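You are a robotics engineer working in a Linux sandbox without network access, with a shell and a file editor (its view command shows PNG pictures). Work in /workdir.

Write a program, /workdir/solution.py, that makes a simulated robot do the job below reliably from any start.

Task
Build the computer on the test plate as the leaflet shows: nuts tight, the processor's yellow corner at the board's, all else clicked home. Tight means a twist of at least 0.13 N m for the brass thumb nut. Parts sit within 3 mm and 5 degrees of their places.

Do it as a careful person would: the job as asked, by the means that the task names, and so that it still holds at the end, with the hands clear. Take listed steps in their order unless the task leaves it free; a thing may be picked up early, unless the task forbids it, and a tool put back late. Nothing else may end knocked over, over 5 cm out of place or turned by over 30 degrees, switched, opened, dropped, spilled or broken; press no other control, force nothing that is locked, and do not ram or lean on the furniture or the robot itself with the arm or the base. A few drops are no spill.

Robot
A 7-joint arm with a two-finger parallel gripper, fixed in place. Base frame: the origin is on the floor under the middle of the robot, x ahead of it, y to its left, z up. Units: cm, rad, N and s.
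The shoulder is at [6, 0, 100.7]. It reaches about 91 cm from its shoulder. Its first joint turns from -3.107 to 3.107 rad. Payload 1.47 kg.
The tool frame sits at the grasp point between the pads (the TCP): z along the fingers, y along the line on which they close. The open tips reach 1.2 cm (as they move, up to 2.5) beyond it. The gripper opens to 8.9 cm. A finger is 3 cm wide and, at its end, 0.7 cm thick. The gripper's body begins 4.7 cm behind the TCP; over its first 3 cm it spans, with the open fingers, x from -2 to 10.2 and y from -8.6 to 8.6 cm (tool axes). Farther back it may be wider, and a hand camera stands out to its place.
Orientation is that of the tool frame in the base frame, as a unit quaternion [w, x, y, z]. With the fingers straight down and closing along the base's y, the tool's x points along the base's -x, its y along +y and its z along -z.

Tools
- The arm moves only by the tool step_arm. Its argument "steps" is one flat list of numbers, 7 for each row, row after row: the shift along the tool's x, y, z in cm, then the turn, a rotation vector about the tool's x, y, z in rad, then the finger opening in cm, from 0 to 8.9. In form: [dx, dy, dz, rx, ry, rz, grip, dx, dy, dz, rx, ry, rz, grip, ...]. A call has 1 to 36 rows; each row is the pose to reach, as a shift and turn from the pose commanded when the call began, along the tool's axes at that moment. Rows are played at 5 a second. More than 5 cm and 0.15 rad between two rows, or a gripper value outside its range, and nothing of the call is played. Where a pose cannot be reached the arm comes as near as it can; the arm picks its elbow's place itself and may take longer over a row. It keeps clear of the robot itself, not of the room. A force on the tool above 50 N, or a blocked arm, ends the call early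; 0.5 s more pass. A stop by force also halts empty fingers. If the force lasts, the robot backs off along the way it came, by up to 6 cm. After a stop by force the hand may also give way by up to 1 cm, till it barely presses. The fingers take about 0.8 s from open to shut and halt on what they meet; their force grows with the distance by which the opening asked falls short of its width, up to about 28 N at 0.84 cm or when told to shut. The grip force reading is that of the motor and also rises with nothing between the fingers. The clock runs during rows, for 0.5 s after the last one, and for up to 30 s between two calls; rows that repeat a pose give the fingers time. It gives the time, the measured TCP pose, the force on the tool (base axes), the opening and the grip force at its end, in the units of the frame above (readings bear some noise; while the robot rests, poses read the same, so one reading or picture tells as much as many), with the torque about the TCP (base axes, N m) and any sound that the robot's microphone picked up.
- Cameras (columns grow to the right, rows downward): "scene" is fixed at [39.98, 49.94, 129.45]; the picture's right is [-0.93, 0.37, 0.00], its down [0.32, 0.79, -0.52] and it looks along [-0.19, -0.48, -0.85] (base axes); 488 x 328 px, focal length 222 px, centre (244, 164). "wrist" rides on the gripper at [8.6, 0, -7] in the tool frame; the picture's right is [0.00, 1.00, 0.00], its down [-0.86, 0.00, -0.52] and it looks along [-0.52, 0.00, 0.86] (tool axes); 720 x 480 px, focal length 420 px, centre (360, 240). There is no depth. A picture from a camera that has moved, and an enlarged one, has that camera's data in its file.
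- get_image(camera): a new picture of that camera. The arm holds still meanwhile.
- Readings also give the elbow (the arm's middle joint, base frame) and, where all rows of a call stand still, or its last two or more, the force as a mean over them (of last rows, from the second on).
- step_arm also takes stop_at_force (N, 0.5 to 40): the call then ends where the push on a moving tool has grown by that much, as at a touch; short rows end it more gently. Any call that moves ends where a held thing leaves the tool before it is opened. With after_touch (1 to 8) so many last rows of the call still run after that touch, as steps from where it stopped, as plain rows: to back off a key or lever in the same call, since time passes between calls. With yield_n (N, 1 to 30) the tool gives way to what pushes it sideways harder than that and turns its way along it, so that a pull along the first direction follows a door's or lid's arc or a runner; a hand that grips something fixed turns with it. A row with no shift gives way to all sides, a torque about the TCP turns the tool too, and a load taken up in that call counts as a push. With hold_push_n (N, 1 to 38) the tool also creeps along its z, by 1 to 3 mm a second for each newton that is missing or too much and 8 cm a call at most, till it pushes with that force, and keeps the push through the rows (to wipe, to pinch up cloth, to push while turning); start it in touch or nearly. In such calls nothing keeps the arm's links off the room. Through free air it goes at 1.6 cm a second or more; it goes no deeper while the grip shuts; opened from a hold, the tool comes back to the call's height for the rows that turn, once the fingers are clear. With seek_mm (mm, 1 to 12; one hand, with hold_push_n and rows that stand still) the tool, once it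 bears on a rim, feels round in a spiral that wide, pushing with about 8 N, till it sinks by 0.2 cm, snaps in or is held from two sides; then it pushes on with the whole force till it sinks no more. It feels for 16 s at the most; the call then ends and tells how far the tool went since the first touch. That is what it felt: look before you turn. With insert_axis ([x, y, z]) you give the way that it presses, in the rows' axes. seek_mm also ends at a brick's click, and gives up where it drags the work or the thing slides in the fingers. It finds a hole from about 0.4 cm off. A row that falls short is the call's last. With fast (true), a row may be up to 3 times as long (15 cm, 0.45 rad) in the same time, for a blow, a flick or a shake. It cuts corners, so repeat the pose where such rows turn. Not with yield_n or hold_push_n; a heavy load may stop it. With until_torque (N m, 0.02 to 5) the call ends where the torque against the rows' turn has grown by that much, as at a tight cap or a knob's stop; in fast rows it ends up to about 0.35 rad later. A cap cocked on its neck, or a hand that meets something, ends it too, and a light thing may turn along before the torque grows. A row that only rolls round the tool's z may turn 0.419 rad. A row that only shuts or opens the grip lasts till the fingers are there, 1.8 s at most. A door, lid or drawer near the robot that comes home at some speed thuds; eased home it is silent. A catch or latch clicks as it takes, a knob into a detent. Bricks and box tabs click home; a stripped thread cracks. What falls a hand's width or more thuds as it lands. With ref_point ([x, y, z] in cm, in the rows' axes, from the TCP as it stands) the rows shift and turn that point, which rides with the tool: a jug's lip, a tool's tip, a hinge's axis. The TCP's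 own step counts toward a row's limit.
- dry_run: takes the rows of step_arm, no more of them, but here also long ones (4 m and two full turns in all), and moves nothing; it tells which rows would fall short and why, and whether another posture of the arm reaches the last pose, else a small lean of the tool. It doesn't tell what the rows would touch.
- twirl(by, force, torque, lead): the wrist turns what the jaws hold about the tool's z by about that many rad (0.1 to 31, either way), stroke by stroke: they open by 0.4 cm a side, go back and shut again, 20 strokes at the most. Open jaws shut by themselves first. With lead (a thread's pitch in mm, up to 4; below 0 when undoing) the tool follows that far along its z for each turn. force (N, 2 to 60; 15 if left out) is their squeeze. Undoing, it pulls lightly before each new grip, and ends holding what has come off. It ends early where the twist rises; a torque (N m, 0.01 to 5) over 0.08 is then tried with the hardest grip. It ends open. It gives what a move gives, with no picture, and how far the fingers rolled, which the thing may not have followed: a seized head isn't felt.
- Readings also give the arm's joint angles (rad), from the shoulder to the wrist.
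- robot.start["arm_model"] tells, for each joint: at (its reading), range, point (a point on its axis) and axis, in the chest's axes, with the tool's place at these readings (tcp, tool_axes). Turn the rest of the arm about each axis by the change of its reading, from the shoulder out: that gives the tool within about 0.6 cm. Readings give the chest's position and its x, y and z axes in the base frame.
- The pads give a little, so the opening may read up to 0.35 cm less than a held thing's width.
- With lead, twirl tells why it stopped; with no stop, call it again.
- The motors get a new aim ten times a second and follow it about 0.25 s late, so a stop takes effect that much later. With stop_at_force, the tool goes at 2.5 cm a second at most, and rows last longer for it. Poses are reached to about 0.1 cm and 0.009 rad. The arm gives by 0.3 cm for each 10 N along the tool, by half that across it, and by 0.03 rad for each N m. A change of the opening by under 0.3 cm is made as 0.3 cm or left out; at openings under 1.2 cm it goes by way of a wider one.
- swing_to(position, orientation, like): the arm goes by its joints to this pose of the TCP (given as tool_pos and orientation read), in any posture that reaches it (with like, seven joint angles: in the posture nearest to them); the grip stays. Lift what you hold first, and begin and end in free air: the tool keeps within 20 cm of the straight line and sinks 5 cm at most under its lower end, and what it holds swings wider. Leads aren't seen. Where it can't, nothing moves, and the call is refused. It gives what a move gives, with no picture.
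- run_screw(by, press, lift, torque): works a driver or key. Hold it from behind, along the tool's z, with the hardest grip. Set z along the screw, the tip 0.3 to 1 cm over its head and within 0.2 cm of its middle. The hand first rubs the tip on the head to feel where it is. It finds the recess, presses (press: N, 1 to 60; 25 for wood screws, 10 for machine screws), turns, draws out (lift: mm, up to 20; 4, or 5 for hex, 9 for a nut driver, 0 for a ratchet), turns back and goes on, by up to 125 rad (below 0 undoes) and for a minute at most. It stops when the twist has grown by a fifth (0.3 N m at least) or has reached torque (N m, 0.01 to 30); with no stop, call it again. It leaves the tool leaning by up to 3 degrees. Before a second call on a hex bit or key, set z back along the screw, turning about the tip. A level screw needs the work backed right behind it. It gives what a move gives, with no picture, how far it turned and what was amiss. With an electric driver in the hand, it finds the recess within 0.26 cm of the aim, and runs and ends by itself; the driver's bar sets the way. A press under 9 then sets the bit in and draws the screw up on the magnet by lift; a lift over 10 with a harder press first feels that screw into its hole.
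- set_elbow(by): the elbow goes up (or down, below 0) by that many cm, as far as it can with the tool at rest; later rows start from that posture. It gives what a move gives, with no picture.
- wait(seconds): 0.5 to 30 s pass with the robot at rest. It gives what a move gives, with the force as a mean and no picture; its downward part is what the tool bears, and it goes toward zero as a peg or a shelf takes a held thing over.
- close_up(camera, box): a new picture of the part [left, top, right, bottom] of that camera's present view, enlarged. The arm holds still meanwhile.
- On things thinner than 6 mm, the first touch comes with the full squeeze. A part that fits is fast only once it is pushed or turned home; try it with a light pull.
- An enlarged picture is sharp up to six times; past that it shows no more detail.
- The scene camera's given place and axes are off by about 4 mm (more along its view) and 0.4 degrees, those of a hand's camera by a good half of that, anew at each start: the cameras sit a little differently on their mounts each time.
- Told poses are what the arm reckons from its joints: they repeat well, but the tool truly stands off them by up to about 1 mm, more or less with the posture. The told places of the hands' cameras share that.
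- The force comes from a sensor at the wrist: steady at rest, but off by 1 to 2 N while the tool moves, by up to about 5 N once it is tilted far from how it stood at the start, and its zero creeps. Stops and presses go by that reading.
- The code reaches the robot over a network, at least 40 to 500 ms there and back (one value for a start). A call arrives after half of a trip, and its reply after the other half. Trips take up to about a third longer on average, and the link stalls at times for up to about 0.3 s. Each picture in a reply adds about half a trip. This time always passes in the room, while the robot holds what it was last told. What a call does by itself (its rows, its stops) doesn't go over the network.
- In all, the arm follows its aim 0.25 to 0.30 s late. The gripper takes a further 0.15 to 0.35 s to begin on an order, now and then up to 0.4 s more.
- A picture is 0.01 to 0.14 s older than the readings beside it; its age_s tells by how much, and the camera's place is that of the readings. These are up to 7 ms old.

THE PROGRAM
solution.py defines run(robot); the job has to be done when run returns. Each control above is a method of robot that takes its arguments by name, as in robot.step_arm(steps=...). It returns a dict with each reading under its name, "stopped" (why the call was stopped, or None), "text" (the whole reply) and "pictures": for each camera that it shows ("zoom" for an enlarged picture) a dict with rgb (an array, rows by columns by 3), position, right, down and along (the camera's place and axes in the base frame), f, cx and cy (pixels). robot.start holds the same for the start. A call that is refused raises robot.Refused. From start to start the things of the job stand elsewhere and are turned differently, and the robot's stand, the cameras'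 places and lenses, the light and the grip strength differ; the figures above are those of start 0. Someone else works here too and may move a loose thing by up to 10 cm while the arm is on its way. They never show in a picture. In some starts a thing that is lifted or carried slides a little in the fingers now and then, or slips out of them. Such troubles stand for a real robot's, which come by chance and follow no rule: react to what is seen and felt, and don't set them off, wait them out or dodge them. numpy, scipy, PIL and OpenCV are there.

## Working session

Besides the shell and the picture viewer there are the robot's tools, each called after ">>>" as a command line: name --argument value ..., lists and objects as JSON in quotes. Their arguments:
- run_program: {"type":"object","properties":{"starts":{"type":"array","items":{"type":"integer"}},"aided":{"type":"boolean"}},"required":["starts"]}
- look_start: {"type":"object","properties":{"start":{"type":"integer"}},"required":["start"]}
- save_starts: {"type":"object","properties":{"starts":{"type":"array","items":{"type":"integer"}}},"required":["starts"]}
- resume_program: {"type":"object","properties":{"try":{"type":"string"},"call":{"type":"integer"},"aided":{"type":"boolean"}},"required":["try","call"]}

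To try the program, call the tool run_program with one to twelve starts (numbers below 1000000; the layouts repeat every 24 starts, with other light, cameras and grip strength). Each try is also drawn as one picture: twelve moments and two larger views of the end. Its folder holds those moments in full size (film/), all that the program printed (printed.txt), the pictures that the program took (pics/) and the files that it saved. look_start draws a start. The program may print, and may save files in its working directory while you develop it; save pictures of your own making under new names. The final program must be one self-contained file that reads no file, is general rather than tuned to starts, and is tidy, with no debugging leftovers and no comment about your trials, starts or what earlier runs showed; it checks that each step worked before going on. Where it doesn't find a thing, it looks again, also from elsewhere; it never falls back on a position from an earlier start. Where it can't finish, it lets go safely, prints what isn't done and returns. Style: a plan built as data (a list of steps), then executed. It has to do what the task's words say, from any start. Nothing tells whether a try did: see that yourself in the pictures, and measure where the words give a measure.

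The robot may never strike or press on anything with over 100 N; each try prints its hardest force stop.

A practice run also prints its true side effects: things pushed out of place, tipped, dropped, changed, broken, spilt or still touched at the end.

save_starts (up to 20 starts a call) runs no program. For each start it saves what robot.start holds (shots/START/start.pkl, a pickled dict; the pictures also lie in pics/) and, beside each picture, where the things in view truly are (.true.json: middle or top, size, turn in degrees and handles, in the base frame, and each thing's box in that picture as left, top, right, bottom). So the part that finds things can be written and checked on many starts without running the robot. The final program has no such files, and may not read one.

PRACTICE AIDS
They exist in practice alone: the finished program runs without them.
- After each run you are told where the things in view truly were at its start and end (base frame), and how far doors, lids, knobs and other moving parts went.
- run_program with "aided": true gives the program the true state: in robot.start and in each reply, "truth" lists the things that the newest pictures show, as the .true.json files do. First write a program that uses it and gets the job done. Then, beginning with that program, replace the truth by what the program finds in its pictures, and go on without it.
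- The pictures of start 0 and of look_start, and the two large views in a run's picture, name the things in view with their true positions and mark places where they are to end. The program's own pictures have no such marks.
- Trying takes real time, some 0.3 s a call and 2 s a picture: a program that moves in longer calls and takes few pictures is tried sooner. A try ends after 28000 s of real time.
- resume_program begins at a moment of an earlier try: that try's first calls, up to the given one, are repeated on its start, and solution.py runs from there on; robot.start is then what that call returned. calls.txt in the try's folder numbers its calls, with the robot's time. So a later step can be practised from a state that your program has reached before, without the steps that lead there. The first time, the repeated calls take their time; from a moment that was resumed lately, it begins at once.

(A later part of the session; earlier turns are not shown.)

```bash
cd /workdir/dev; cat src/60_bench.py; cat src/50_planning.py
```

```text
# ------------------------------------------------------------------ the bench

# Camera stations for a look over the whole bench: bearing in degrees, height, tilt of the hand.
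SURVEY = ([(turn, 129, 0.71) for turn in (58, 34, 10, -14, -38)] + [(turn, 117, 0.35) for turn in (-30, -7, 16, 39)])
LOOSE_PARTS = {**{f"{which} nut": NUT for which in ("first", "second", "third", "fourth")},
               "heat sink": SINK, "fan": FAN, "power module": MODULE}
KNOWN = (0.15, 0.15, 0.05, 0.002, 0.002, 0.01)  # doubt about a thing that has been seen from close by
SEEN, SURE = 0.42, 0.6  # the quality of fit at which a thing counts as seen, and as surely seen


class Bench:
    """What is known of the things on the bench, and the moves and looks that rest on it."""

    def __init__(self, arm):
        self.arm, self.things, self.mount = arm, {}, np.eye(4)
        self.fallen = {}  # for each thing that has been lost track of, poses in which it may be
        self.shifts = cycle([(0, 0, 0), (11, 0, -0.15), (-11, 0, -0.08)])
        self.level = 74.0  # a bench's usual height, until it has been touched
        self.clutter = np.zeros(MAP_CELLS, np.float32)  # the height of what is not part of the job
        self.ground = np.ones(MAP_CELLS, bool)          # where a small part could lie

    def terrain(self, left_out=None):
        standing = [thing for thing in self.others(left_out) if thing.host is not self.arm]
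        return Terrain(standing, self.level, self.clutter, self.ground)

    def held(self):
        return [thing for thing in self.things.values() if thing.host is self.arm]

    def travel(self, tool, grip=None):
        """Moves the hand, with what it holds, through free air."""
        arm = self.arm
        tips, body = hand_points(round(arm.gap, 1), round(max(arm.gap, grip or 0), 1))
        load = [place(thing.offset, skin(solid.min(axis=0), solid.max(axis=0), 1.5))
                for thing in self.held() for solid in thing.shape.solids[:4]]
        start, goal, askew, pace = arm.polar, to_polar(tool), arm.askew, 2 if load else 3.5
        swung = askew or np.linalg.norm(((goal - start) * POLAR_SCALE)[[0, 1, 5]]) > SWING
        points = np.vstack([tips[::7], body[::2], *load])
        up, across, down = self.terrain().route(start, goal, points, 19 * askew, swung, bool(load))
        arm.grip = arm.grip if grip is None else grip
        if swung:
            arm.follow(up, pace)
            beyond = from_polar(across)[-1]
            if askew:
                arm.unwind(beyond)
            elif arm.askew or not arm.swing(beyond, posture(beyond)):
                down = np.vstack([across, down])
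            arm.follow(down, pace)
        else:
            arm.follow(np.vstack([up, across, down]), pace)
        arm.rest(1)
        if np.linalg.norm(arm.pose[:3, 3] - tool[:3, 3]) > 1:
            raise Trouble("the arm did not get to where it was sent")

    def view(self):
        arm = self.arm
        return View(arm.robot.get_image(camera="wrist")["pictures"]["wrist"], arm.pose[:3, 3], arm.gap, self.mount)

    def look_at(self, point, distance=22, roll=0.0, slant=0.0):
        """Takes a picture of a point from above or at a slant, where the shut fingers do not hide it."""
        tools, preference = [], []
        for tilt, extra in product((0, 0.15, 0.35, 0.55, 0.75, 0.9), np.arange(-6, 7) * 0.4):
            frame = hand(bearing(point) + roll + extra, tilt)
            tools.append(pose(point - place(frame @ CAMERA, distance * unit(Z - 0.15 * Y))) @ frame)
            preference.append(3 * extra ** 2 + 25 * (tilt + slant - 0.55) ** 2)
        self.travel(self.terrain().best(tools, 0, preference), grip=0)
        return self.view()

    def look_round(self, point, distance):
        return [self.look_at(point, distance, roll, slant) for roll, slant in ((-1.05, 0.5), (0, -0.35), (1.05, 0.5))]

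    def survey(self):
        """Pictures of the whole bench; each time from slightly different places."""
        views, shift = [], next(self.shifts)
        for turn, height, tilt in np.add(SURVEY, shift):
            frame = hand(np.radians(turn), tilt)
            station = SHOULDER * (1, 1, 0) + place(at(yaw=np.radians(turn)), (42, 0, height))
            self.travel(pose(station - place(frame, CAMERA[:3, 3])) @ frame, grip=0)
            views.append(self.view())
        return views

    def come_over(self, point, height, frames=None, thing=None):
        """Brings the tips of the shut fingers to this height over a point, which may be on a thing."""
        frames = frames or [hand(heading, tilt) for heading in np.arange(16) * np.pi / 8 for tilt in TILTS[:11]]
        tools = [pose(point + 0.3 * Z - lowest_point(frame, 0)) @ frame for frame in frames]
        tool = pose((height - 0.3) * Z) @ (self.terrain(thing).best(tools, 0) if len(tools) > 1 else tools[0])
        self.travel(pulled_in(pose(1.5 * Z) @ tool), grip=0)
        self.arm.glide(tool)

    def feel(self, point, doubt, frames=None):
        """Touches a point from above; gives by how much it lies higher than was thought."""
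        self.come_over(point, doubt, frames)
        if not self.arm.probe(-2 * doubt * Z, 2.5, pace=0.12):
            raise Trouble("the fingers touched nothing")
        self.arm.rest()
        error = self.arm.pose[2, 3] + lowest_point(self.arm.pose, 0)[2] - point[2]
        self.arm.glide(pose(Z) @ self.arm.aim)
        trace('feel', error)
        return error

    def explore(self):
        """Finds everything, the bench's height, and how the camera truly sits on the hand."""
        views = self.survey()
        for name, shape in (("parts holder", STOCKED_HOLDER), ("test plate", PLATE), ("motherboard", BOARD)):
            views += self.pick_out({name: shape}, views)
        holder, plate, board = self.things.values()
        for name, (shape, pocket) in POCKETS.items():
            self.things[name] = Thing(name, shape, holder.pose @ pocket, holder)
        self.map_clutter(views)
        rise = self.feel(place(plate.pose, PLATE.feel), 2) + plate.pose[2, 3] - self.level
        self.level += rise
        for thing, height in ((holder, HOLDER_TOP), (plate, 0), (board, REST_LEVEL)):
            thing.pose = pose(Z * (self.level + height - thing.pose[2, 3])) @ thing.pose
        near = [self.look_at(place(holder.pose, (5, -3, 0)), distance, roll)
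                for distance, roll in ((24, -2.4), (30, -1.4), (20, 0), (30, 1.4), (24, 2.4))]
        self.calibrate(holder, near)
        trace('mount', self.mount[:3, 3], turn_of(self.mount) * 1000, 'level', self.level)
        fit([plate, board], views, [LYING, LYING], 0.5)
        holder.shape = HOLDER
        self.pick_out(LOOSE_PARTS, views + near)
        self.map_clutter(views)
        show('survey', views[1], list(self.things.values()))
        show('near', views[6], [])

    def calibrate(self, thing, views):
        """Fits the camera's mount to views of a thing from all sides, beginning from several guesses."""
        start, trials = thing.pose, []
        for shift in (0 * X, X, -X, Y, -Y):
            self.mount[:], thing.pose = pose(0.35 * shift), start
            track(thing, views, 1, 0)
            for reach in (0.6, 0.3, 0.3):
                share = fit([thing], views, [LYING], reach, calibrate=True)[0]
            trials.append((share - 0.02 * shift.any(), self.mount.copy(), thing.pose))
        share, self.mount[:], thing.pose = best_first(trials)[0]
        trace('shares', np.array([trial[0] for trial in trials]))
        if share < SEEN:
            raise Trouble("the hand camera could not be calibrated")

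    def map_clutter(self, views):
        """Whatever hides the bench's own colour, and is no thing of the job, stands in the way."""
        plate, size = self.things["test plate"], MAP_CELLS[::-1]
        around = place(plate.pose, [(x, y, 0) for x in range(-13, 14) for y in (-12, 12)])
        samples = [view.values(view.project(around)[0], 1.4) for view in views]
        colour = np.median(np.vstack([values[clear > 0] for values, clear in samples]), axis=0)
        square = np.array([(x, y, self.level) for x in (30, 70) for y in (-20, 20)])
        bare, shown, pale, open_to_view = np.zeros((4, *MAP_CELLS), bool)
        for view in views:
            free, layer = np.ones_like(view.clear), np.float32(view.channels(1.4))
            for thing in self.things.values():
                for solid in thing.shape.solids:
                    outline = cv2.convexHull(view.project(place(thing.pose, solid))[0].astype(np.int32))
                    cv2.fillConvexPoly(free, outline, 0)
            free = view.clear * cv2.erode(free, np.ones((9, 9), np.uint8))
            alike = np.linalg.norm((layer - colour)[..., 1:4], axis=2) < 0.45 * np.linalg.norm(colour[1:4])
            warp = cv2.getPerspectiveTransform(np.float32(view.project(square)[0]), np.float32(cells(square)))
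            for total, mask in ((bare, free * alike), (shown, view.clear), (open_to_view, free),
                                (pale, free * (layer[..., 0] > colour[0] + 0.08))):
                total |= cv2.warpPerspective(mask, warp, size, flags=cv2.INTER_NEAREST) > 0
        other = cv2.morphologyEx(np.uint8(open_to_view & ~bare), cv2.MORPH_OPEN, np.ones((8, 8), np.uint8))
        large = cv2.morphologyEx(other | ~shown, cv2.MORPH_OPEN, np.ones((75, 75), np.uint8))
        tall = large & (cv2.blur(np.float32(pale | ~shown), (80, 80)) > 0.4)
        cv2.circle(tall, cells(SHOULDER).tolist(), 62 * MAP_SCALE, 0, -1)
        self.ground = large == 0
        inward = cv2.distanceTransform(widened(tall, 1.5), cv2.DIST_L2, 3) / MAP_SCALE
        self.clutter = np.maximum(np.float32(3.5) * other, 4 * inward)
        board = self.things["motherboard"]
        cv2.fillConvexPoly(self.clutter, cv2.convexHull(cells(place(board.pose, corners((-6, -6, 0), (6, 6, 0))))), 2.5)

    def supports(self, point):
        """The heights of what a small part might lie on at this point."""
        heights = [self.level] if read_map(self.ground, point + corners((-3, -3, 0), (3, 3, 0))).any() else []
        for name in ("parts holder", "test plate", "motherboard"):
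            slab = self.things[name].shape.solids[0]
            inside = (slab.max(axis=0) - abs(place(inverse(self.things[name].pose), point)))[:2].min()
            if inside > -2:
                heights = (heights if inside < 3 else []) + [place(self.things[name].pose, slab)[:, 2].max()]
        return heights

    def pick_out(self, wanted, views):
        """Finds the wanted things in the views, or in further ones, which it gives."""
        further = []
        for shape in dict.fromkeys(wanted.values()):
            names = [name for name in wanted if wanted[name] is shape]
            for attempt in range(3):
                hits = self.candidates(shape, shape.rests if attempt else shape.rests[:1], views + further)
                for quality, thing in distinct(hits)[:len(names) + 2]:
                    if names and quality < SURE:
                        further.append(self.look_at(thing.centre, 22 + shape.radius, 0.5 * attempt))
                        quality = self.refit(thing, further[-1:], 1)
                    trace('candidate', names[:1], quality, thing.pose)
                    if names and quality > (SEEN + SURE) / 2:
                        thing.name = names.pop(0)
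                        self.things[thing.name] = thing
                if not names:
                    break
                further += self.survey()
            else:
                raise Trouble(f"the {names[0]} was not found")
        return further

    def others(self, thing=None):
        return [other for other in self.things.values() if other is not thing and other.name not in self.fallen]

    def candidates(self, shape, rests, views, supports=None):
        """Where the views may show this shape, apart from the things already known."""
        known = self.others()
        height = {PLATE: 0, STOCKED_HOLDER: 0, BOARD: REST_LEVEL - 0.16}.get(shape)
        levels = (supports or self.supports) if height is None else lambda _: [self.level + height]
        return [(quality, thing) for up in rests
                for quality, thing in detect(shape, up, views, self.level + (height or 0), levels, known, self.doubt(shape))
                if quality > SEEN - 0.2 and is_new(thing, known)]

    def hypotheses(self, shape, views, hints, middle, reach):
        """Poses around a point that a lost thing may have: near the hints, or lying any way up on anything."""
        terrain = self.terrain()

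        def supports(point):
            heights = self.supports(point)
            top = max(read_map(terrain.fine, point), read_map(terrain.clutter, point))
            if top < self.level + 3.2 and all(abs(top - height) > 0.3 for height in heights):
                heights.append(top)
            return heights if np.linalg.norm((point - middle)[:2]) < reach else []

        hinted = [Thing("", shape, frame) for frame in hints]
        hits = [(track(thing, views, 1.2, 0.3, LYING, self.others()) + 0.02, thing) for thing in hinted]
        leans = [unit(one + other) for one, other in combinations(shape.rests, 2) if one @ other == 0 and reach < np.inf]
        return self.possible(hits + self.candidates(shape, [*shape.rests, *leans], views, supports))

    def possible(self, hits):
        """The hits, best first, that are neither sunk into something nor things already known."""
        heights, known = self.terrain().fine, self.others()

        def exposed(thing):
            points = place(thing.pose, thing.shape.outline)
            ground = np.median(read_map(heights, (points + thing.centre) / 2))
            return points[:, 2].min() > self.level - 0.35 and points[:, 2].max() > ground and thing.centre[2] > ground - 1

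        def buried(thing):
            points = place(thing.pose, surface(thing.shape)[::7])
            return (points[:, 2] < read_map(heights, points) - 0.3).mean()

        return sorted([(quality, thing) for quality, thing in hits if exposed(thing) and is_new(thing, known)],
                      key=lambda hit: buried(hit[1]) - hit[0])

    def scrutinise(self, shape, views, hints, middle):
        """The pose, level or leaning, any way round, that fits close views of a lost thing best: (quality, thing)."""
        hits = self.hypotheses(shape, views, hints, middle, shape.radius + 1)[:6]
        for _, level in hits[:]:
            raised, leaning = Thing("", shape, level.pose), Thing("", shape, tumble(shape, level.pose, views))
            hits += [(refine(raised, views, FREE_HEIGHT, self.others()) - 0.02, raised),
                     (refine(leaning, views, LEANING, self.others()) - 0.06, leaning)]
        for _, best in self.possible(hits)[:2 * (len(shape.rests) > 1)]:
            twins = [Thing("", shape, turned(best.pose, np.pi * axis, best.centre)) for axis in best.pose[:3, :3].T]
            hits += [(refine(twin, views, LEANING, self.others()) - 0.08, twin) for twin in twins]
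< truncated lines 255-375 >
...fingertips, and on the rest of the hand, in the tool's frame."""
    blocks = finger_blocks(gap, opened)
    body = [((-2, -8.6, -7.7), (2, 8.6, -4.7)), ((2, -5, -10), (8.6, 5, -4.7)), ((8.6, -5, -10), (10.2, 5, -6.3)),
            ((-4.5, -4.5, -20), (4.5, 4.5, -9))]
    return (np.vstack([skin(*block, 0.3 if k < 2 else 0.7) for k, block in enumerate(blocks[:4])]),
            np.vstack([skin(*block, 1.3 if k < 7 else 3) for k, block in enumerate(blocks[4:] + body)]))


def lowest_point(tool, gap):
    """The middle of the fingertips' lowest edge or face, from the TCP, in the base's axes."""
    side = -np.sign(tool[2, 0]) * min(1, abs(tool[2, 0]) / 0.15)
    point = tool[:3, :3] @ (PAD * side, 0, tip_reach(gap))
    return point - Z * PAD * abs(tool[2, 0]) * (1 - abs(side))


class Terrain:
    """How high things stand on the bench: those of the job, and whatever else is there."""

    def __init__(self, things, level, clutter, ground):
        known = np.full(MAP_CELLS, level, np.float32)
        solids = [place(thing.pose, solid) for thing in things for solid in thing.shape.solids]
        for solid in sorted(solids, key=lambda points: points[:, 2].max()):
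            cv2.fillConvexPoly(known, cv2.convexHull(cells(solid)), float(solid[:, 2].max()))
        self.fine, self.fat, self.clutter = widened(known, 0.1), widened(known, 0.6), level + clutter
        self.level, self.cruise = level, np.maximum(np.maximum(self.fat, level + 2), widened(self.clutter, 0.6))
        self.wide = cv2.dilate(self.cruise, np.ones((4 * MAP_SCALE, 4 * MAP_SCALE), np.uint8))
        inland = cv2.distanceTransform(np.uint8(ground), cv2.DIST_L2, 3) / MAP_SCALE
        self.hazard = 8 * (self.wide > level + 3.6) + 4 * np.maximum(7 - inland, 0)  # for what falls there

    @staticmethod
    def clearance(layer, tools, points):
        moved = points @ tools[:, :3, :3].transpose(0, 2, 1) + tools[:, None, :3, 3]
        return (moved[..., 2] - read_map(layer, moved)).min(axis=1)

    def cost(self, tools, gap, opened):
        """How awkward and how cramped these poses are, as ends of a move straight down."""
        cost = np.maximum(strain(tools), strain(pose(2 * Z) @ tools))
        usable = np.isfinite(cost)
        tips, body = hand_points(gap, opened)
        tools = tools[usable]
        tight, roomy, body_room = (self.clearance(layer, tools, points) for layer, points in
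                                   [(self.fine, tips), (self.fat, tips), (self.fat, body)])
        unknown = np.minimum(self.clearance(self.clutter, tools, tips), self.clearance(self.clutter, tools, body) - 1.5)
        cost[usable] += np.where((tight < -0.03) | (body_room < 0.2), np.inf,
                                 20 * np.clip(0.1 - roomy, 0, 0.1) + 2 * np.maximum(1.5 - body_room, 0) ** 2
                                 + 5 * np.maximum(-0.03 - unknown, 0))
        return cost

    def best(self, tools, gap, preference=0):
        """The least costly of these tool poses."""
        cost = self.cost(np.array(tools), gap, gap) + preference
        if not np.isfinite(cost.min()):
            raise Trouble("there is no way to bring the hand there")
        return tools[cost.argmin()]

    def route(self, start, goal, points, least, swung, laden):
        """A way between two polar poses for these points of the hand: up and in, across, out and down.

        A laden hand keeps low, away from the bench's edge, and would rather go round tall things than over them."""
        options, rings = [], [(0, outer) for outer in (np.inf, 66, 58, 50, 46, 42, 36)] + [(44, 50), (50, 58), (58, 66)]
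        for height, ring, upright in product((0, 7, 8.5, 10, 12, 15, 19, 24, 30), rings, (1, 0.4, 0)):
            def leaving(end):
                top = max(end[2], self.level + max(height, least))
                return [end, np.r_[end[:2], end[2] + upright * (top - end[2]), end[3:]],
                        np.r_[np.clip(end[0], *ring), end[1], top, 0 if swung else end[3], end[4:]]]

            stations = np.array(leaving(start) + leaving(goal)[::-1])
            options.append((stations, np.linalg.norm(np.diff(stations, axis=0) * POLAR_SCALE, axis=1)))
        best = (np.inf, None)
        for stations, lengths in sorted(options, key=lambda option: option[1].sum()):
            if lengths.sum() >= best[0]:
                break
            legs = [a + spaced(length + 0.01, 1.5)[:, None] * (b - a) for a, b, length in zip(stations, stations[1:], lengths)]
            across = swing_path(stations[2:4], spaced(lengths[2] + 0.01, 1.5)) if swung else legs[2]
            way, cost = [np.vstack(legs[:2]), across, np.vstack(legs[3:])], lengths.sum()
            for rows, layer in zip(way, (self.cruise, self.wide if swung else self.cruise, self.cruise)):
                tools = from_polar(rows)
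                cost += (7 * (np.maximum(2.5 - self.clearance(layer, tools, points), 0) ** 2).sum()
                         + 100 * np.maximum(stretch(tools) - REACH + 0.2, 0).sum() + 40 * np.isinf(strain(tools)).sum()
                         + laden * (read_map(self.hazard, tools[:, :3, 3])
                                    + 0.4 * np.maximum(rows[:, 2] - self.level - 11, 0)).sum())
            best = min(best, (cost, way), key=lambda option: option[0])
        return best[1]


@lru_cache(None)
def grasps_of(shape):
    """Every way to pinch one of the shape's holds from above, with the fingers tilted or not."""
    pad = np.array([(x, 0, -z) for x in np.linspace(-PAD, PAD, 30) for z in np.linspace(0, 2, 21)])
    cores, grasps = np.array(shape.cores), []
    approaches = [(hold, up) for hold in shape.holds for up in hold.sides]
    for (hold, up), side, tilt, lift in product(approaches, (1, -1), TILTS, (0, 0.15, 0.4)):
        closing, block = side * np.eye(3)[hold.axis], corners(hold.low, hold.high)
        top, width = (block @ up).max(), np.ptp(block @ closing)
        depth = min(np.ptp(block @ up), 2) - lift
        if closing @ up or abs(tilt) < hold.least_tilt or depth < 0.25 or (lift > 0.2 and depth < 0.7):
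            continue
        forward = np.cross(up, closing)
        frame = pose(axes=np.array([forward, closing, -up]).T) @ spin(Y * tilt)
        points = place(frame, pad + Z * tip_reach(width))
        lowest = (points @ up).min()
        contact = points[points @ up <= lowest + depth].mean(axis=0)
        for shift in hold.shifts:
            offset = block.mean(axis=0) + shift * forward - contact
            grasp = pose(offset + up * (top - depth - lowest - offset @ up)) @ frame
            opened = width + min(width + 0.2, 1)
            fingers = place(grasp, hand_points(width + 0.05, opened)[0])[:, None, None]
            if not (np.sign(fingers - cores).sum(axis=2) == 0).all(axis=-1).any():
                cost = hold.cost + 3 * lift / depth + 0.3 * abs(shift) + (depth < 0.5) * min(15 * abs(tilt), 1)
                grasps.append(Grasp(grasp, width, hold.slack, opened, depth, cost))
    return grasps


def grasp_costs(shape, frames, terrain):
    """The cost of each of the shape's grasps (columns) with the part at each of these poses (rows)."""
    return np.transpose([terrain.cost(np.array(frames) @ grasp.frame, grasp.width, grasp.opened) + grasp.cost / 2
                         for grasp in grasps_of(shape)])


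def is_toppled(part):
    return part.shape in (MEMORY, CARD) and abs(part.pose[2, 2]) < 0.3


def tipped_up(shape, frame):
    """A flat part's pose with its upper edge lifted by a finger: turned about that edge, and raised a little."""
    points, along = place(frame, shape.outline), frame[:3, 2]
    edge = frame[:3, 3] + shape.holds[0].high[2] * along
    return pose(0.3 * Z) @ turned(frame, SCOOP * np.cross(along, Z), np.r_[edge[:2], points[:, 2].min()])


def strokes(table):
    """From the costs of grasps all round a nut: the cost and the angle of the best clockwise stroke from each."""
    worst = np.maximum.accumulate([np.roll(table, steps, axis=0) for steps in range(ROUND - 3)])
    costs = worst[1:] + 24 / np.arange(1, len(worst))[:, None, None]
    return costs.min(axis=0), (costs.argmin(axis=0) + 1) * 2 * np.pi / ROUND


def shunning(tools, failed):
    """A cost for tool poses like those from which moves have failed."""
    misses = [inverse(move.source @ move.grasp.frame) @ tools for move in failed if move]
    return sum(7 * ((np.trace(miss, axis1=-2, axis2=-1) > 3.9) & (np.linalg.norm(miss[..., :3, 3], axis=-1) < 1.5))
               for miss in misses)


def plan_move(part, goal, stops, terrain, failed):
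    """The first move of the cheapest way, if any, to bring a part to its goal, by way of stops if need be."""
    frames = np.array([part.shape.variants(frame) for frame in [part.pose, goal, *(stop.pose for stop in stops)]])
    eased = np.concatenate([frames[:1], pose(0.15 * Z) @ frames[1:]])
    leans = np.array([spin(Y * angle) for angle in ((0, SLOT_PLAY, -SLOT_PLAY) if part.shape is CARD else (0,))])
    lean = leans[(grasp_costs(part.shape, eased[1, 0] @ leans, terrain).min(axis=1) + 100 * abs(leans[:, 0, 2])).argmin()]
    eased[1] = eased[1] @ lean
    table = grasp_costs(part.shape, eased.reshape(-1, 4, 4), terrain).reshape(*frames.shape[:2], -1)
    grasps = np.array([grasp.frame for grasp in grasps_of(part.shape)])
    scooped = is_toppled(part) & (abs(grasps[:, 2, 1]) < 0.5)
    if scooped.any():
        table[0] = np.where(scooped, grasp_costs(part.shape, [tipped_up(part.shape, part.pose)], terrain), table[0])
    table[0] += shunning(frames[0, :, None] @ grasps, failed)
    table[1] += 14 * (1 - grasps[:, 2, 2] ** 2)
    table[2:] += np.reshape([stop.cost for stop in stops], (-1, 1, 1))
    angles = np.zeros(table.shape)
    if part.shape is NUT:
        table[1], angles[1] = strokes(np.where(grasps[:, 2, 2] < -np.cos(0.6), table[1], np.inf))
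    costs = table.min(axis=1)
    moves = (costs[:, None] + costs).min(axis=2) + HANDLING
    ahead = np.array([np.inf, 0, *(stop.onward for stop in stops)])
    for _ in range(3):
        ahead = np.minimum(ahead, (moves + ahead).min(axis=1))
    there = 1 + (moves[0] + ahead)[1:].argmin()
    if not np.isfinite(moves[0, there] + ahead[there]):
        return None
    choice = (costs[0] + costs[there]).argmin()
    trace('plan', part.name, 'to', there - 1, 'cost', costs[0, choice], costs[there, choice], 'ahead', ahead[there], 'direct', moves[0, 1] - HANDLING)
    source, target = table[[0, there], :, choice].argmin(axis=1)
    return Move(grasps_of(part.shape)[choice], frames[0, source], frames[there, target], scooped[choice], there == 1,
                lean, angles[there, target, choice])


@lru_cache(None)
def surface(shape):
    """Points all over a shape's blocks and drums."""
    points = []
    for solid in shape.solids:
        low, high = solid.min(axis=0), solid.max(axis=0)
        grid = skin(low, high, 0.12)
        radii, limits = (np.linalg.norm((each - (low + high) / 2)[:, :2], axis=1) for each in (grid, solid))
        points.append(grid[radii < limits.max() + 0.01])
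    return np.vstack(points)


def pinches_along(points, axes):
    """Grasps with the tool in these axes, at any place along a part and to any depth; points are its surface."""
    local = points @ axes
    middle = local[:, 0].mean()
    for shift in middle + np.linspace(-1, 1, 9) * (np.ptp(local[:, 0]) / 2 + 0.4):
        within = local[abs(local[:, 0] - shift) < PAD - 0.15]
        for depth in (0.25, 0.4, 0.6, 0.9, 1.3, 1.8):
            tip = within[:, 2].min() + depth
            zone = within[within[:, 2] <= tip]
            low, high = zone[:, 1].min(), zone[:, 1].max()
            sides = zone[zone[:, 1] < low + 0.1], zone[zone[:, 1] > high - 0.1]
            width, bite = high - low, min(tip - side[:, 2].min() for side in sides)
            if not (0.14 < width < 7.5 and bite > 0.15):
                continue
            offset = np.max([side.min(axis=0) for side in sides], axis=0) - np.min([side.max(axis=0) for side in sides], axis=0)
            skew = min(np.linalg.norm(offset[::2].clip(0)) / width, 0.7)
            frame, width = pose(axes @ (shift, (low + high) / 2, tip - tip_reach(width)), axes), round(width, 1)
            cost = 2 / bite + 15 * skew + 0.5 * abs(shift - middle)
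            yield Grasp(frame, width, width - 0.08, width + 1, depth, cost)
            yield Grasp(frame, width, width - 0.08, width + 0.5, depth, cost + 3)


def pinches(part):
    """Rough grasps for a part that leans or is hemmed in: across one of its axes, or more nearly level."""
    shape, up, grasps = part.shape, part.pose[2, :3], []
    across = [frame[:3, 1] for frame in shape.variants(np.eye(4))[:12:2]] if shape.symmetry == ROUND else [X, Y]
    for axis, share, side in product([*across, Z], (0, 0.5, 1), (1, -1)):
        closing = side * unit(axis - share * (axis @ up) * up)
        if abs(closing @ up) < 0.7 and closing @ axis * side > 0.5 and (not share or abs(axis @ up) > 0.15):
            forward = unit(np.cross(up, closing))
            frame = pose(axes=np.array([forward, closing, np.cross(forward, closing)]).T)
            for tilt in np.radians([0, 15, 30, 45, -15]):
                if np.isfinite(strain(pose(part.centre + 2 * Z, (part.pose @ frame @ spin(Y * tilt))[:3, :3]))):
                    grasps += pinches_along(surface(shape), (frame @ spin(Y * tilt))[:3, :3])
    return grasps


def plan_rescue(part, spots, terrain, failed):
    """A move, if there is one, that takes a part, held anyhow, from an awkward place to bare bench."""
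    options = []
    for grasp in pinches(part):
        tools = (part.pose @ grasp.frame)[None]
        options.append(((terrain.cost(tools, grasp.width, grasp.opened) + shunning(tools, failed))[0] + grasp.cost, grasp))
    points = place(part.pose, part.shape.outline)
    lying = pose(-np.r_[points.mean(axis=0)[:2], points[:, 2].min()]) @ part.pose
    targets = np.array([pose(spot + 0.3 * Z) @ at(yaw=k * np.pi / 6) @ lying for spot in spots for k in range(12)])
    for cost, grasp in sorted(options, key=lambda option: option[0])[:20 * len(spots)]:
        costs = cost + terrain.cost(targets @ grasp.frame, grasp.width, grasp.opened)
        if np.isfinite(costs.min()):
            trace('rescue', cost, grasp.cost, grasp.width, grasp.opened, grasp.depth, to_polar(part.pose @ grasp.frame)[3:], len(options))
            return Move(grasp, part.pose, targets[costs.argmin()])
    return None


def way_out(points, terrain):
    """The short level shift that takes these points of a part furthest clear of things and of the bench's edge."""
    def hindrance(shift):
        swept = points + np.linspace(0.25, 1, 4)[:, None, None] * shift
        return (np.maximum(read_map(terrain.fine, swept) - swept[..., 2], 0).mean()
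                + 0.02 * (read_map(terrain.wide, swept[-1]) + read_map(terrain.hazard, swept[-1]) / 4).mean())

    return min((place(at(yaw=k * np.pi / 8), 4 * X) for k in range(16)), key=hindrance)
```

```bash
cd /workdir/dev; ls /workdir; ls /workdir/* -d | head -30; cat ds2.py | head -40; cat x_drop.py; cat xb.py
```

```text
dev
pics
runs
shots
solution.py
start0
view
/workdir/dev
/workdir/pics
/workdir/runs
/workdir/shots
/workdir/solution.py
/workdir/start0
/workdir/view
import re,glob,sys,collections
tot=collections.defaultdict(lambda:[0,0])
for r in sorted(glob.glob(f'/workdir/runs/{sys.argv[1]}_*')):
    steps=[]; cur=None
    for l in open(r+'/log.txt'):
        if '] STATE' in l: cur=dict(n=l.split()[0][1:],ev=[],name='?',ok=None); steps.append(cur)
        if cur is None: continue
        m=re.search(r'\] plan (.*) to (\d+)',l)
        if m: cur['name']=m[1]
        m=re.search(r'see FOUND (.*) \(.* t(.*)\).*true-est=\[(.*)\].*tilt=(.*)',l)
        if m:
            e=max(abs(float(x)) for x in m[3].split()); cur['ev'].append(f"[{float(m[2]):.0f}/{m[4]}"+(f' e{e:.1f}' if e>.35 else '')+']')
        elif 'see FOUND' in l: cur['ev'].append('[t'+l.split(' t')[-1].split('.')[0]+'/?]')
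        if 'TROUBLE' in l:
            k=[v for k,v in {'DROPPED':'D','left the tool':'slip','slipped out':'slip','between the fingers':'miss','met something':'met','not found':'NF','no way':'NOWAY','no longer':'gone','did not go':'nogo','did not click':'noclick','not in its place':'notin','stud':'stud','touched nothing':'nothing','does not come':'stuck','fell short':'short','force':'FORCE'}.items() if k in l]
            cur['ev'].append(k[0] if k else l[l.index('TROUBLE'):][:70].strip())
        if '] rescue' in l: cur['ev'].append('R')
        if 'DRAGGED' in l: cur['ev'].append('DRAG')
        if 'GAVE UP' in l: cur['ok']=False
        if 'Error' in l: cur['ev'].append(l.strip()[:100]); cur['ok']=False
    for s in steps:
        if s['ev']: t=tot[s['name'].split()[-1] if 'memory' not in s['name'] else 'ram']; t[1]+=1; t[0]+=s['ok'] is None
        if s['ok'] is False or len(s['ev'])>int(sys.argv[2]): print(r[-3:],s['n'],s['name'][:10],'FAIL' if s['ok'] is False else 'ok',' '.join(s['ev'])[:260])
print(dict(tot))
ARMED=[0]; RNG=[None]
_route=Terrain.route
def route(s,start,goal,points,least,swung,laden):
    way=_route(s,start,goal,points,least,swung,laden)
    if laden and ARMED[0]==1:
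        rows=np.vstack(way); d=np.cumsum([0,*np.linalg.norm(np.diff(rows,axis=0)*POLAR_SCALE,axis=1)])
        k=int(np.searchsorted(d,RNG[0].uniform(.03,.97)*d[-1])); rows[k:]=rows[k]
        way=np.split(rows,np.cumsum([len(w) for w in way])[:2]); ARMED[0]=2
    return way
Terrain.route=route
_travel=Bench.travel
def travel(s,tool,grip=None):
    try: _travel(s,tool,grip)
    except Trouble:
        if ARMED[0]!=2: raise
    if ARMED[0]==2:
        ARMED[0]=0; s.arm.set_grip(min(8.9,s.arm.gap+1.2)); s.arm.set_grip(0); raise Trouble('DROPPED')
Bench.travel=travel
def main(robot):
    RNG[0]=np.random.default_rng(int(robot.start['pictures']['wrist']['rgb'].sum())%100000+SEED)
    job=Job(robot); job.bench.explore(); bad=[]
    for i,step in enumerate(PLAN):
        if any(k in step.part for k in SKIP) or step.part=='fan' and 'heat sink' in bad: continue
        keep(job,PLAN[i:]); ARMED[0]=int(any(k in step.part for k in DROP))
        try: job.attempt(step)
        except Trouble as t:
            bad.append(step.part); trace('GAVE UP',step.part,t); job.clear_away(); job.bench.fallen.pop(step.part,0)
            if step.part=='motherboard': break
    print('failed:',bad)
SEED=1; SKIP=('second nut','third nut','fourth nut'); DROP=('nut','proc','cell','sink','fan','module','dongle','card')
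CALL0=482
def main(robot):
    job=Job(robot); pending=restore(job,STATE)
    part=job.bench.things['coin cell']; part.put_on(None); part.pose=at(36,48,job.bench.level); job.bench.fallen[part.name]=[part.pose]
    job.attempt(pending[0])
```

```bash
cd /workdir/dev; sed -n 253,331p src/60_bench.py; sed -n 1,45p src/50_planning.py
```

```text
            twins = [Thing("", shape, turned(best.pose, np.pi * axis, best.centre)) for axis in best.pose[:3, :3].T]
            hits += [(refine(twin, views, LEANING, self.others()) - 0.08, twin) for twin in twins]
        trace('scrutinised', [(round(float(q), 2), brief(t.pose)) for q, t in self.possible(hits)[:3]])
        return self.possible(hits)[:1]

    def search_for(self, thing):
        """Finds a thing that has fallen or been moved: around where it was, then all over the bench."""
        shape, hints, found = thing.shape, self.fallen[thing.name], []
        middle = np.r_[thing.centre[:2], read_map(self.terrain().fine, thing.centre) + 0.5]
        for distance in (24, 42, None, None):
            views = self.look_round(middle, distance + shape.radius) if distance else self.survey()
            for _, guess in distinct(self.hypotheses(shape, views, hints, middle, distance or np.inf))[:2]:
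                views = self.look_round(guess.centre, 18 + shape.radius)
                for quality, best in self.scrutinise(shape, views, [guess.pose], guess.centre):
                    stayed = any(apart(best.pose, frame)[0] < 0.8 for frame in hints)
                    if shape in PRINTS and not stayed:
                        best.pose = by_print(best, views)
                    found = best_first(found + [(quality + 0.1 * stayed, best)])
                    show('found', views[1], [best], self.others())
                if found and found[0][0] > SURE:
                    return found[0][1].pose
        if not found or found[0][0] < (SEEN + SURE) / 2:
            raise Trouble(f"the {thing.name} was not found")
        return found[0][1].pose

    @staticmethod
    def doubt(shape):
        return LEANING if shape is MODULE else LYING

    def refit(self, thing, views, span, doubt=None):
        """Fits a thing where it was thought to be, and near there; gives how well the better of the two fits."""
        doubt, others, unmoved = doubt or self.doubt(thing.shape), self.others(thing), Thing("", thing.shape, thing.pose)
        swing = np.pi if thing.shape is PROCESSOR else span / max(thing.shape.radius, 4)
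        quality, thing.pose = best_first([(refine(unmoved, views, doubt, others), unmoved.pose),
                                          (track(thing, views, span, swing, doubt, others), thing.pose)])[0]
        trace('refit', thing.name, quality)
        show('refit', views[-1], [thing], self.others(thing))
        return quality

    def confirm(self, thing, view):
        """Refines a thing's pose if the view shows it about where it was thought to be."""
        before = thing.pose
        share = fit([thing], [view], [KNOWN], 0.3, self.others(thing))[0]
        trace('confirm', thing.name, share, (thing.pose - before)[:3, 3])
        show('confirm', view, [thing], self.others(thing))
        if share >= 0.5 or self.refit(thing, [view], 1, LYING) > SURE:
            return True
        thing.pose = before
        return False

    def find(self, thing):
        """Looks at a thing where it was last seen, and searches for it if it is not there."""
        if thing.name not in self.fallen:
            before, middle = thing.pose, place(thing.pose, thing.shape.outline.mean(axis=0))
            distance = 18 + thing.shape.radius
            views = self.look_round(middle, distance + 2) if thing.shape is MODULE else [self.look_at(middle, distance)]
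            if self.refit(thing, views, 1.2) > SURE:
                return
            thing.pose, self.fallen[thing.name] = before, [before]
        trace('LOST', thing.name)
        thing.pose = self.search_for(thing)
        sunk = np.subtract([self.level, *self.supports(thing.centre)], place(thing.pose, thing.shape.outline)[:, 2].min())
        thing.pose = pose(sunk[sunk < 0.35].max(initial=0) * Z) @ thing.pose
        del self.fallen[thing.name]
        show('FOUND', self.view(), [thing], self.others(thing))

    def free_spots(self, part, count):
        """Up to so many places for a part, in easy reach and with bare bench around them."""
        terrain, near = self.terrain(part), self.things["test plate"].centre
        free = self.ground & (self.clutter == 0) & (terrain.fat < self.level + 0.05)
        room = cv2.distanceTransform(np.uint8(free), cv2.DIST_L2, 3) / MAP_SCALE
        points = np.array([(x, y, self.level) for x in range(20, 80, 2) for y in range(-60, 60, 2)])
        merit = (np.minimum(read_map(room, points), 7) - 0.12 * abs(np.linalg.norm(points[:, :2], axis=1) - 52)
                 - 0.03 * np.linalg.norm(points - near, axis=1) - 100 * (read_map(room, points) < 3.6))
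        spots = []
        while len(spots) < count and merit.max() > -50:
            spots.append(points[merit.argmax()])
            merit[np.linalg.norm(points - spots[-1], axis=1) < 10] -= 100
        return spots

# ------------------------------------------------------------------ planning

MAP_ORIGIN, MAP_CELLS, MAP_SCALE = np.array([-10, -100]), (2000, 1300), 10
TILTS = np.radians([0, 4, 8, 12, 16, 20, 25, 30, 35, 40, 45, 50, 55, 60, -5, -10, -20, -30, -35, -40])
POLAR_SCALE, SWING = (1, 55, 1, 20, 20, 12), 10  # cm for each polar unit; the length from which the arm swings
HANDLING = 5      # the cost of putting a part down once more to grasp it anew
SCOOP = 0.62      # how far a toppled card or memory module is tipped up to be grasped by its faces
SLOT_PLAY = 0.09  # how far the card may lean in its slot, where the arm would not reach it upright

# The tool's pose in the part's frame, the part's width there with its slack, the opening to come with,
# how far down the part the fingers reach, and a cost.
Grasp = namedtuple("Grasp", "frame width slack opened depth cost")
# A pose in which a part may be let go, its cost, and the cost from there on where no plain move follows.
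Stop = namedtuple("Stop", "pose cost onward", defaults=[0, np.inf])
# A grasp, the part's poses before and after, whether it is scooped up, whether it goes to its goal,
# how it leans on going in, and how far it can be turned there.
Move = namedtuple("Move", "grasp source target scooped final lean stroke", defaults=[False, False, None, 0])


def cells(points):
    """Columns and rows of these points in the maps of the bench."""
    return np.clip(np.rint((points[..., :2] - MAP_ORIGIN) * MAP_SCALE), 0, np.subtract(MAP_CELLS[::-1], 1)).astype(np.int32)


def read_map(layer, points):
    index = cells(np.asarray(points))
    return layer[index[..., 1], index[..., 0]]


def widened(layer, margin):
    size = 2 * round(margin * MAP_SCALE) + 1
    return cv2.dilate(layer, cv2.getStructuringElement(cv2.MORPH_ELLIPSE, (size, size)))


def skin(low, high, spacing):
    """A grid of points over the faces of a block."""
    shares = np.array(list(product(*(spaced(length, spacing) for length in np.subtract(high, low)))))
    return low + shares[(shares % 1 == 0).any(axis=1)] * np.subtract(high, low)


@lru_cache(None)
def hand_points(gap, opened):
    """Points on the fingertips, and on the rest of the hand, in the tool's frame."""
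    blocks = finger_blocks(gap, opened)
```

```bash
cd /workdir/dev; python3 ds2.py 059 4; grep -n "GAVE UP" -B12 /workdir/runs/059_start133/log.txt | head -40 | cut -c1-220
```

```text
133 96 first nut FAIL D [180/180] slip [90/90]
133 936 first memo ok D [0/0] nogo nogo NOWAY [2/3] NOWAY [5/4] noclick [5/4] met [5/4] met [4/4] met [4/4]
136 302 coin cell FAIL D [180/180] slip [90/56 e14.6] NOWAY [120/56 e0.7] gone [120/56 e0.7] gone [120/56 e0.7] gone [120/56 e0.7] gone [120/56 e0.7] NOWAY [120/56 e0.7] gone [120/56 e0.7] gone [120/56 e0.7] gone [120/56 e0.7] gone [120/56 e0.7] NOWAY [120/56 e0.7] gone [120/56 e0.7
136 1359 first memo ok D [6/5] R [90/90] noclick [3/4] nogo noclick [4/4] met [4/4] met [4/4] met [4/4] met [4/4] DRAG [3/4]
136 2079 graphics c ok D [107/107] R miss [90/90]
137 418 heat sink FAIL [0/0] D NF NF
137 792 second mem FAIL D [122/80 e0.6] DRAG [122/82 e0.7] DRAG [122/82 e0.7] DRAG [122/82 e0.7] DRAG [122/82 e0.7] DRAG [122/83 e0.7] DRAG [122/83 e0.7] DRAG [122/83 e0.7] DRAG [122/84 e0.7] DRAG [122/84 e0.8] DRAG [122/85 e0.8] DRAG [122/86 e0.7] DRAG [122/90 e0.8] DRAG [122/90 e0.
137 1463 first memo FAIL D [122/122] R met [122/122] R met [122/122] R met [121/121] R met [121/121] R DRAG [108/110] R met [108/110] R met [108/110] R R R R R R R R R R slip [90/90] R slip [101/102] R
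137 2257 graphics c FAIL D [90/90] R R R slip [90/90] R R R R R R R R R R R R R R R R
138 259 processor ok D [180/180] [180/180] [0/0] slip [0/0]
138 526 coin cell FAIL D short [90/68 e16.6] R gone short NF
138 1449 dongle FAIL D [90/90] DRAG [90/90] DRAG [90/90] DRAG [90/90] DRAG [90/90] DRAG [90/90] DRAG [90/90] DRAG [90/90] DRAG [90/90] DRAG [90/90] DRAG [90/90] DRAG [90/90] DRAG [90/90] DRAG [90/90] DRAG [90/90] DRAG [90/90] DRAG [90/90] DRAG [90/90] DRAG [90/90] DRAG
138 2326 graphics c ok D [76/77] R miss [90/90] slip [90/90]
141 696 first memo FAIL D [112/114] R [179/180] R R R R R R R R R R R R R R R R R R
141 1170 dongle FAIL D [107/108] R R R R R R R R R R R R R R R R R R R
143 311 processor ok D [180/180] met [180/180] [0/0]
143 631 coin cell FAIL D NF [t90/?] R gone [t180/?] DRAG [180/176] DRAG [180/176] DRAG NF NF
143 1589 heat sink FAIL D NF NF
143 1967 second mem FAIL D [86/89] R R miss [90/90] R R R R R R R R slip [90/90] R R R R R R R R R
143 2543 first memo FAIL D [90/90] DRAG [90/90] DRAG [90/90] DRAG [90/90] DRAG [90/90] DRAG [90/90] DRAG [90/90] DRAG [90/90] DRAG [90/90] DRAG [90/90] DRAG [90/90] DRAG [90/90] DRAG [90/90] DRAG [90/90] DRAG [90/90] DRAG [90/90] DRAG [90/90] DRAG [90/90] R R
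143 3497 graphics c FAIL D [77/77] R R miss [90/90] R R slip [90/90] R R R R R R R R R R R R R R R
{'nut': [5, 6], 'processor': [6, 6], 'cell': [3, 6], 'sink': [4, 6], 'fan': [4, 4], 'ram': [7, 12], 'dongle': [4, 6], 'module': [6, 6], 'card': [4, 6], 'motherboard': [1, 1]}
258-[532 1181] grip 1.800 1.860 [0.04 0.   0.  ] [0.77 0.43 0.44]
259-[533 1183] lift False [0.7 0.4 0.2]
260-[543 1200] refit motherboard 0.911
261-[543 1200]    see refit motherboard (54.79,43.88,76.34|177.5 t0.2)  true-est=[ 0.01 -0.08 -0.14] yaw=177.0 tilt=0
262-[546 1205] refit first nut 0.984
263-[546 1205]    see refit first nut (51.96,2.01,74.97|-179.1 t90.0)  true-est=[-0.12 -0.02 -0.07] yaw=-90.0 tilt=90
264-[546 1205] plan first nut to 15 cost 0.149 0.149 ahead 20.571 direct 30.096
265-[546 1205] move [44.38  0.05 76.8  -0.   -0.   -0.06] [44.42  0.05 76.8   0.   -0.   -0.05] 1.860 False 0.000 False
266-[549 1224] refit first nut 0.569
267-[549 1224]    see refit first nut (51.99,2.02,74.97|177.8 t90.0)  true-est=[-0.15 -0.04 -0.07] yaw=-90.0 tilt=90
268-[553 1231] grip 1.800 1.860 [0.01 0.01 0.  ] [0.87 0.42 0.51]
269-[554 1233] lift False [ 0.8  0.5 -0.2]
270:[560 1244] GAVE UP first nut the first nut could not be fitted
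```

```bash
cd /workdir/dev; grep -n "plan first nut\|TROUBLE\|FOUND\|\] move" /workdir/runs/059_start133/log.txt | head -60 | cut -c1-200; grep -n "NUT = " -A14 src/20_shapes.py
```

```text
46:[68 150] move [84.95  1.02 79.58  0.2  -0.67  0.29] [69.23  0.8  79.08 -0.52 -0.47 -0.84] 3.280 True 0.000 False
64:[100 197] plan first nut to 0 cost 0.026 1.886 ahead 0.000 direct 1.913
65:[100 197] move [66.73  1.09 77.32  0.   -0.    0.51] [52.91  0.74 79.5   0.   -0.    2.62] 1.860 True 5.236 False
71:[113 222] TROUBLE first nut DROPPED
78:[140 264]    see FOUND first nut (38.53,55.29,76.15|-10.1 t180.0)  true-est=[-0.03 -0.09 -0.11] yaw=139.0 tilt=180
79:[140 264] plan first nut to 83 cost 2.322 3.074 ahead 5.000 direct inf
80:[140 264] move [63.55  1.04 77.01 -0.12 -0.69 -0.17] [46.61  0.04 77.25  0.02  0.49 -0.04] 1.860 False 0.000 False
89:[164 339] plan first nut to 15 cost 0.204 0.123 ahead 20.570 direct inf
90:[164 339] move [44.71  0.06 77.61 -0.02 -0.2  -0.12] [44.64  0.04 76.86  0.01  0.17 -0.04] 1.860 False 0.000 False
99:[185 385] plan first nut to 2 cost 9.231 3.809 ahead 6.887 direct 23.817
100:[185 385] move [41.94  0.05 77.26 -0.08 -0.87 -0.09] [48.34  0.04 77.07  0.03  0.7  -0.04] 1.860 False 0.000 False
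106:[194 422] TROUBLE first nut the arm was stopped on its way: stopped in row 23: the held thing left the tool; the commanded pose is now the measured one
113:[226 470]    see FOUND first nut (56.61,-1.14,74.97|-22.5 t90.0)  true-est=[-0.1  -0.01 -0.07] yaw=-104.0 tilt=90
114:[226 470] plan first nut to 15 cost 0.237 0.232 ahead 20.570 direct 27.040
115:[226 470] move [48.5  -0.01 76.8   0.    0.   -0.23] [43.87  0.05 76.8   0.   -0.   -0.05] 1.860 False 0.000 False
124:[248 525] plan first nut to 15 cost 0.149 0.149 ahead 20.570 direct 30.024
125:[248 525] move [44.44  0.05 76.8  -0.   -0.   -0.05] [44.42  0.05 76.8   0.   -0.   -0.05] 1.860 False 0.000 False
134:[269 572] plan first nut to 15 cost 0.149 0.149 ahead 20.571 direct 29.950
135:[269 572] move [44.4   0.04 76.8   0.   -0.   -0.02] [44.42  0.05 76.8   0.   -0.   -0.05] 1.860 False 0.000 False
144:[291 622] plan first nut to 15 cost 0.149 0.149 ahead 20.570 direct 29.983
145:[291 622] move [44.36  0.04 76.8   0.   -0.   -0.03] [44.42  0.05 76.8   0.   -0.   -0.05] 1.860 False 0.000 False
154:[312 668] plan first nut to 15 cost 0.149 0.149 ahead 20.570 direct 30.001
155:[312 668] move [44.43  0.05 76.8  -0.   -0.   -0.04] [44.42  0.05 76.8   0.   -0.   -0.05] 1.860 False 0.000 False
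164:[333 716] plan first nut to 15 cost 0.149 0.149 ahead 20.571 direct 30.047
165:[333 716] move [44.46  0.05 76.8  -0.   -0.   -0.05] [44.42  0.05 76.8   0.   -0.   -0.05] 1.860 False 0.000 False
174:[355 764] plan first nut to 15 cost 0.149 0.149 ahead 20.570 direct 30.029
175:[355 764] move [44.4   0.04 76.8  -0.   -0.   -0.05] [44.42  0.05 76.8   0.   -0.   -0.05] 1.860 False 0.000 False
184:[377 813] plan first nut to 15 cost 0.149 0.149 ahead 20.570 direct 30.015
185:[377 813] move [44.44  0.05 76.8  -0.   -0.   -0.05] [44.42  0.05 76.8   0.   -0.   -0.05] 1.860 False 0.000 False
194:[398 862] plan first nut to 15 cost 0.149 0.149 ahead 20.570 direct 30.207
195:[398 862] move [44.4   0.04 76.8  -0.   -0.   -0.04] [44.42  0.05 76.8   0.   -0.   -0.05] 1.860 False 0.000 False
204:[419 911] plan first nut to 15 cost 0.149 0.149 ahead 20.570 direct 29.977
205:[419 911] move [44.39  0.04 76.8   0.   -0.   -0.03] [44.42  0.05 76.8   0.   -0.   -0.05] 1.860 False 0.000 False
214:[440 960] plan first nut to 15 cost 0.149 0.149 ahead 20.570 direct 29.934
215:[440 960] move [44.42  0.04 76.8   0.   -0.   -0.01] [44.42  0.05 76.8   0.   -0.   -0.05] 1.860 False 0.000 False
224:[462 1012] plan first nut to 15 cost 0.149 0.149 ahead 20.570 direct 30.010
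225:[462 1012] move [44.4   0.04 76.8  -0.   -0.   -0.04] [44.42  0.05 76.8   0.   -0.   -0.05] 1.860 False 0.000 False
234:[483 1060] plan first nut to 15 cost 0.149 0.149 ahead 20.570 direct 29.975
235:[483 1060] move [44.37  0.04 76.8   0.   -0.   -0.03] [44.42  0.05 76.8   0.   -0.   -0.05] 1.860 False 0.000 False
244:[504 1109] plan first nut to 15 cost 0.149 0.149 ahead 20.570 direct 29.943
245:[504 1109] move [44.4   0.04 76.8   0.   -0.   -0.01] [44.42  0.05 76.8   0.   -0.   -0.05] 1.860 False 0.000 False
254:[525 1156] plan first nut to 15 cost 0.149 0.149 ahead 20.570 direct 29.944
255:[525 1156] move [44.42  0.04 76.8   0.   -0.   -0.02] [44.42  0.05 76.8   0.   -0.   -0.05] 1.860 False 0.000 False
264:[546 1205] plan first nut to 15 cost 0.149 0.149 ahead 20.571 direct 30.096
265:[546 1205] move [44.38  0.05 76.8  -0.   -0.   -0.06] [44.42  0.05 76.8   0.   -0.   -0.05] 1.860 False 0.000 False
275:[566 1252] move [45.42  0.24 78.45  0.   -0.    1.39] [63.87  0.72 79.29  0.   -0.   -0.76] 3.260 True 0.000 False
281:[586 1282] TROUBLE processor DROPPED
288:[612 1317]    see FOUND processor (38.25,26.97,77.06|-176.2 t0.0)  true-est=[-0.05 -0.07 -0.07] yaw=-177.0 tilt=0
290:[612 1317] move [42.04  0.7  79.65  0.    0.   -0.63] [63.87  0.72 79.29  0.   -0.   -0.76] 3.260 True 0.000 False
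314:[646 1366] move [51.33  0.22 78.37  0.   -0.    0.1 ] [62.46  0.81 79.25  0.   -0.    0.71] 2.000 True 0.000 False
320:[665 1392] TROUBLE coin cell DROPPED
328:[693 1433]    see FOUND coin cell (45.62,14.18,74.06|-0.0 t0.0)  true-est=[-0.12 -0.08 -0.02] yaw=-68.0 tilt=0
330:[693 1433] move [41.74  0.35 76.78  0.06  0.16 -0.35] [62.17  0.82 79.46  0.1   0.14 -0.6 ] 2.000 True 0.000 False
356:[733 1498] move [42.19  0.64 77.62  0.    0.    0.34] [63.95  0.72 80.69  0.   -0.   -0.76] 5.600 True 0.000 False
362:[744 1517] TROUBLE heat sink DROPPED
369:[771 1550]    see FOUND heat sink (41.25,24.54,74.06|-104.6 t0.0)  true-est=[-0.05 -0.04 -0.06] yaw=-105.0 tilt=0
371:[771 1550] move [42.95  0.61 77.62  0.    0.    0.71] [63.89  0.72 80.69  0.   -0.   -0.76] 5.600 True 0.000 False
397:[801 1600] move [33.15  0.33 76.8   0.    0.    0.72] [63.86  0.72 82.48  0.   -0.   -0.76] 5.000 True 0.000 False
402:[814 1620] TROUBLE fan DROPPED
409:[842 1656]    see FOUND fan (39.95,15.01,74.06|40.9 t0.0)  true-est=[-0.05 -0.11 -0.11] yaw=-49.0 tilt=0
288:PLATE, BOARD, NUT = plate_shape(), board_shape(), nut_shape()
289-PROCESSOR, CELL, SINK, FAN = processor_shape(), cell_shape(), sink_shape(), fan_shape()
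290-MEMORY, DONGLE, MODULE, CARD = memory_shape(), dongle_shape(), module_shape(), card_shape()
291-
292-# Parts whose two faces differ only by a print: the print, where it is, how far it may be turned,
293-# the contrast that it has at least, and the part's axis about which the faces change places.
294-PRINTS = {
295-    CELL: (print_shape(DARK, [(0.65, 0.09), (0.09, 0.65)], 4), at(z=0.32), np.pi, 0.17, X),
296-    MEMORY: (print_shape(NOT_RED, [(4.9, 1.3)], 2), at(-3.15, -0.3, 1.95) @ spin(X * np.pi / 2), 0, 0.4, Z),
297-}
298-
299-# The pockets of the parts holder, whose origin is in the middle of its upper face.
300-POCKETS = {
301-    "processor": (PROCESSOR, at(7.8, -5.5, 1)),
302-    "coin cell": (CELL, at(7.8, 0.5, 1)),
```

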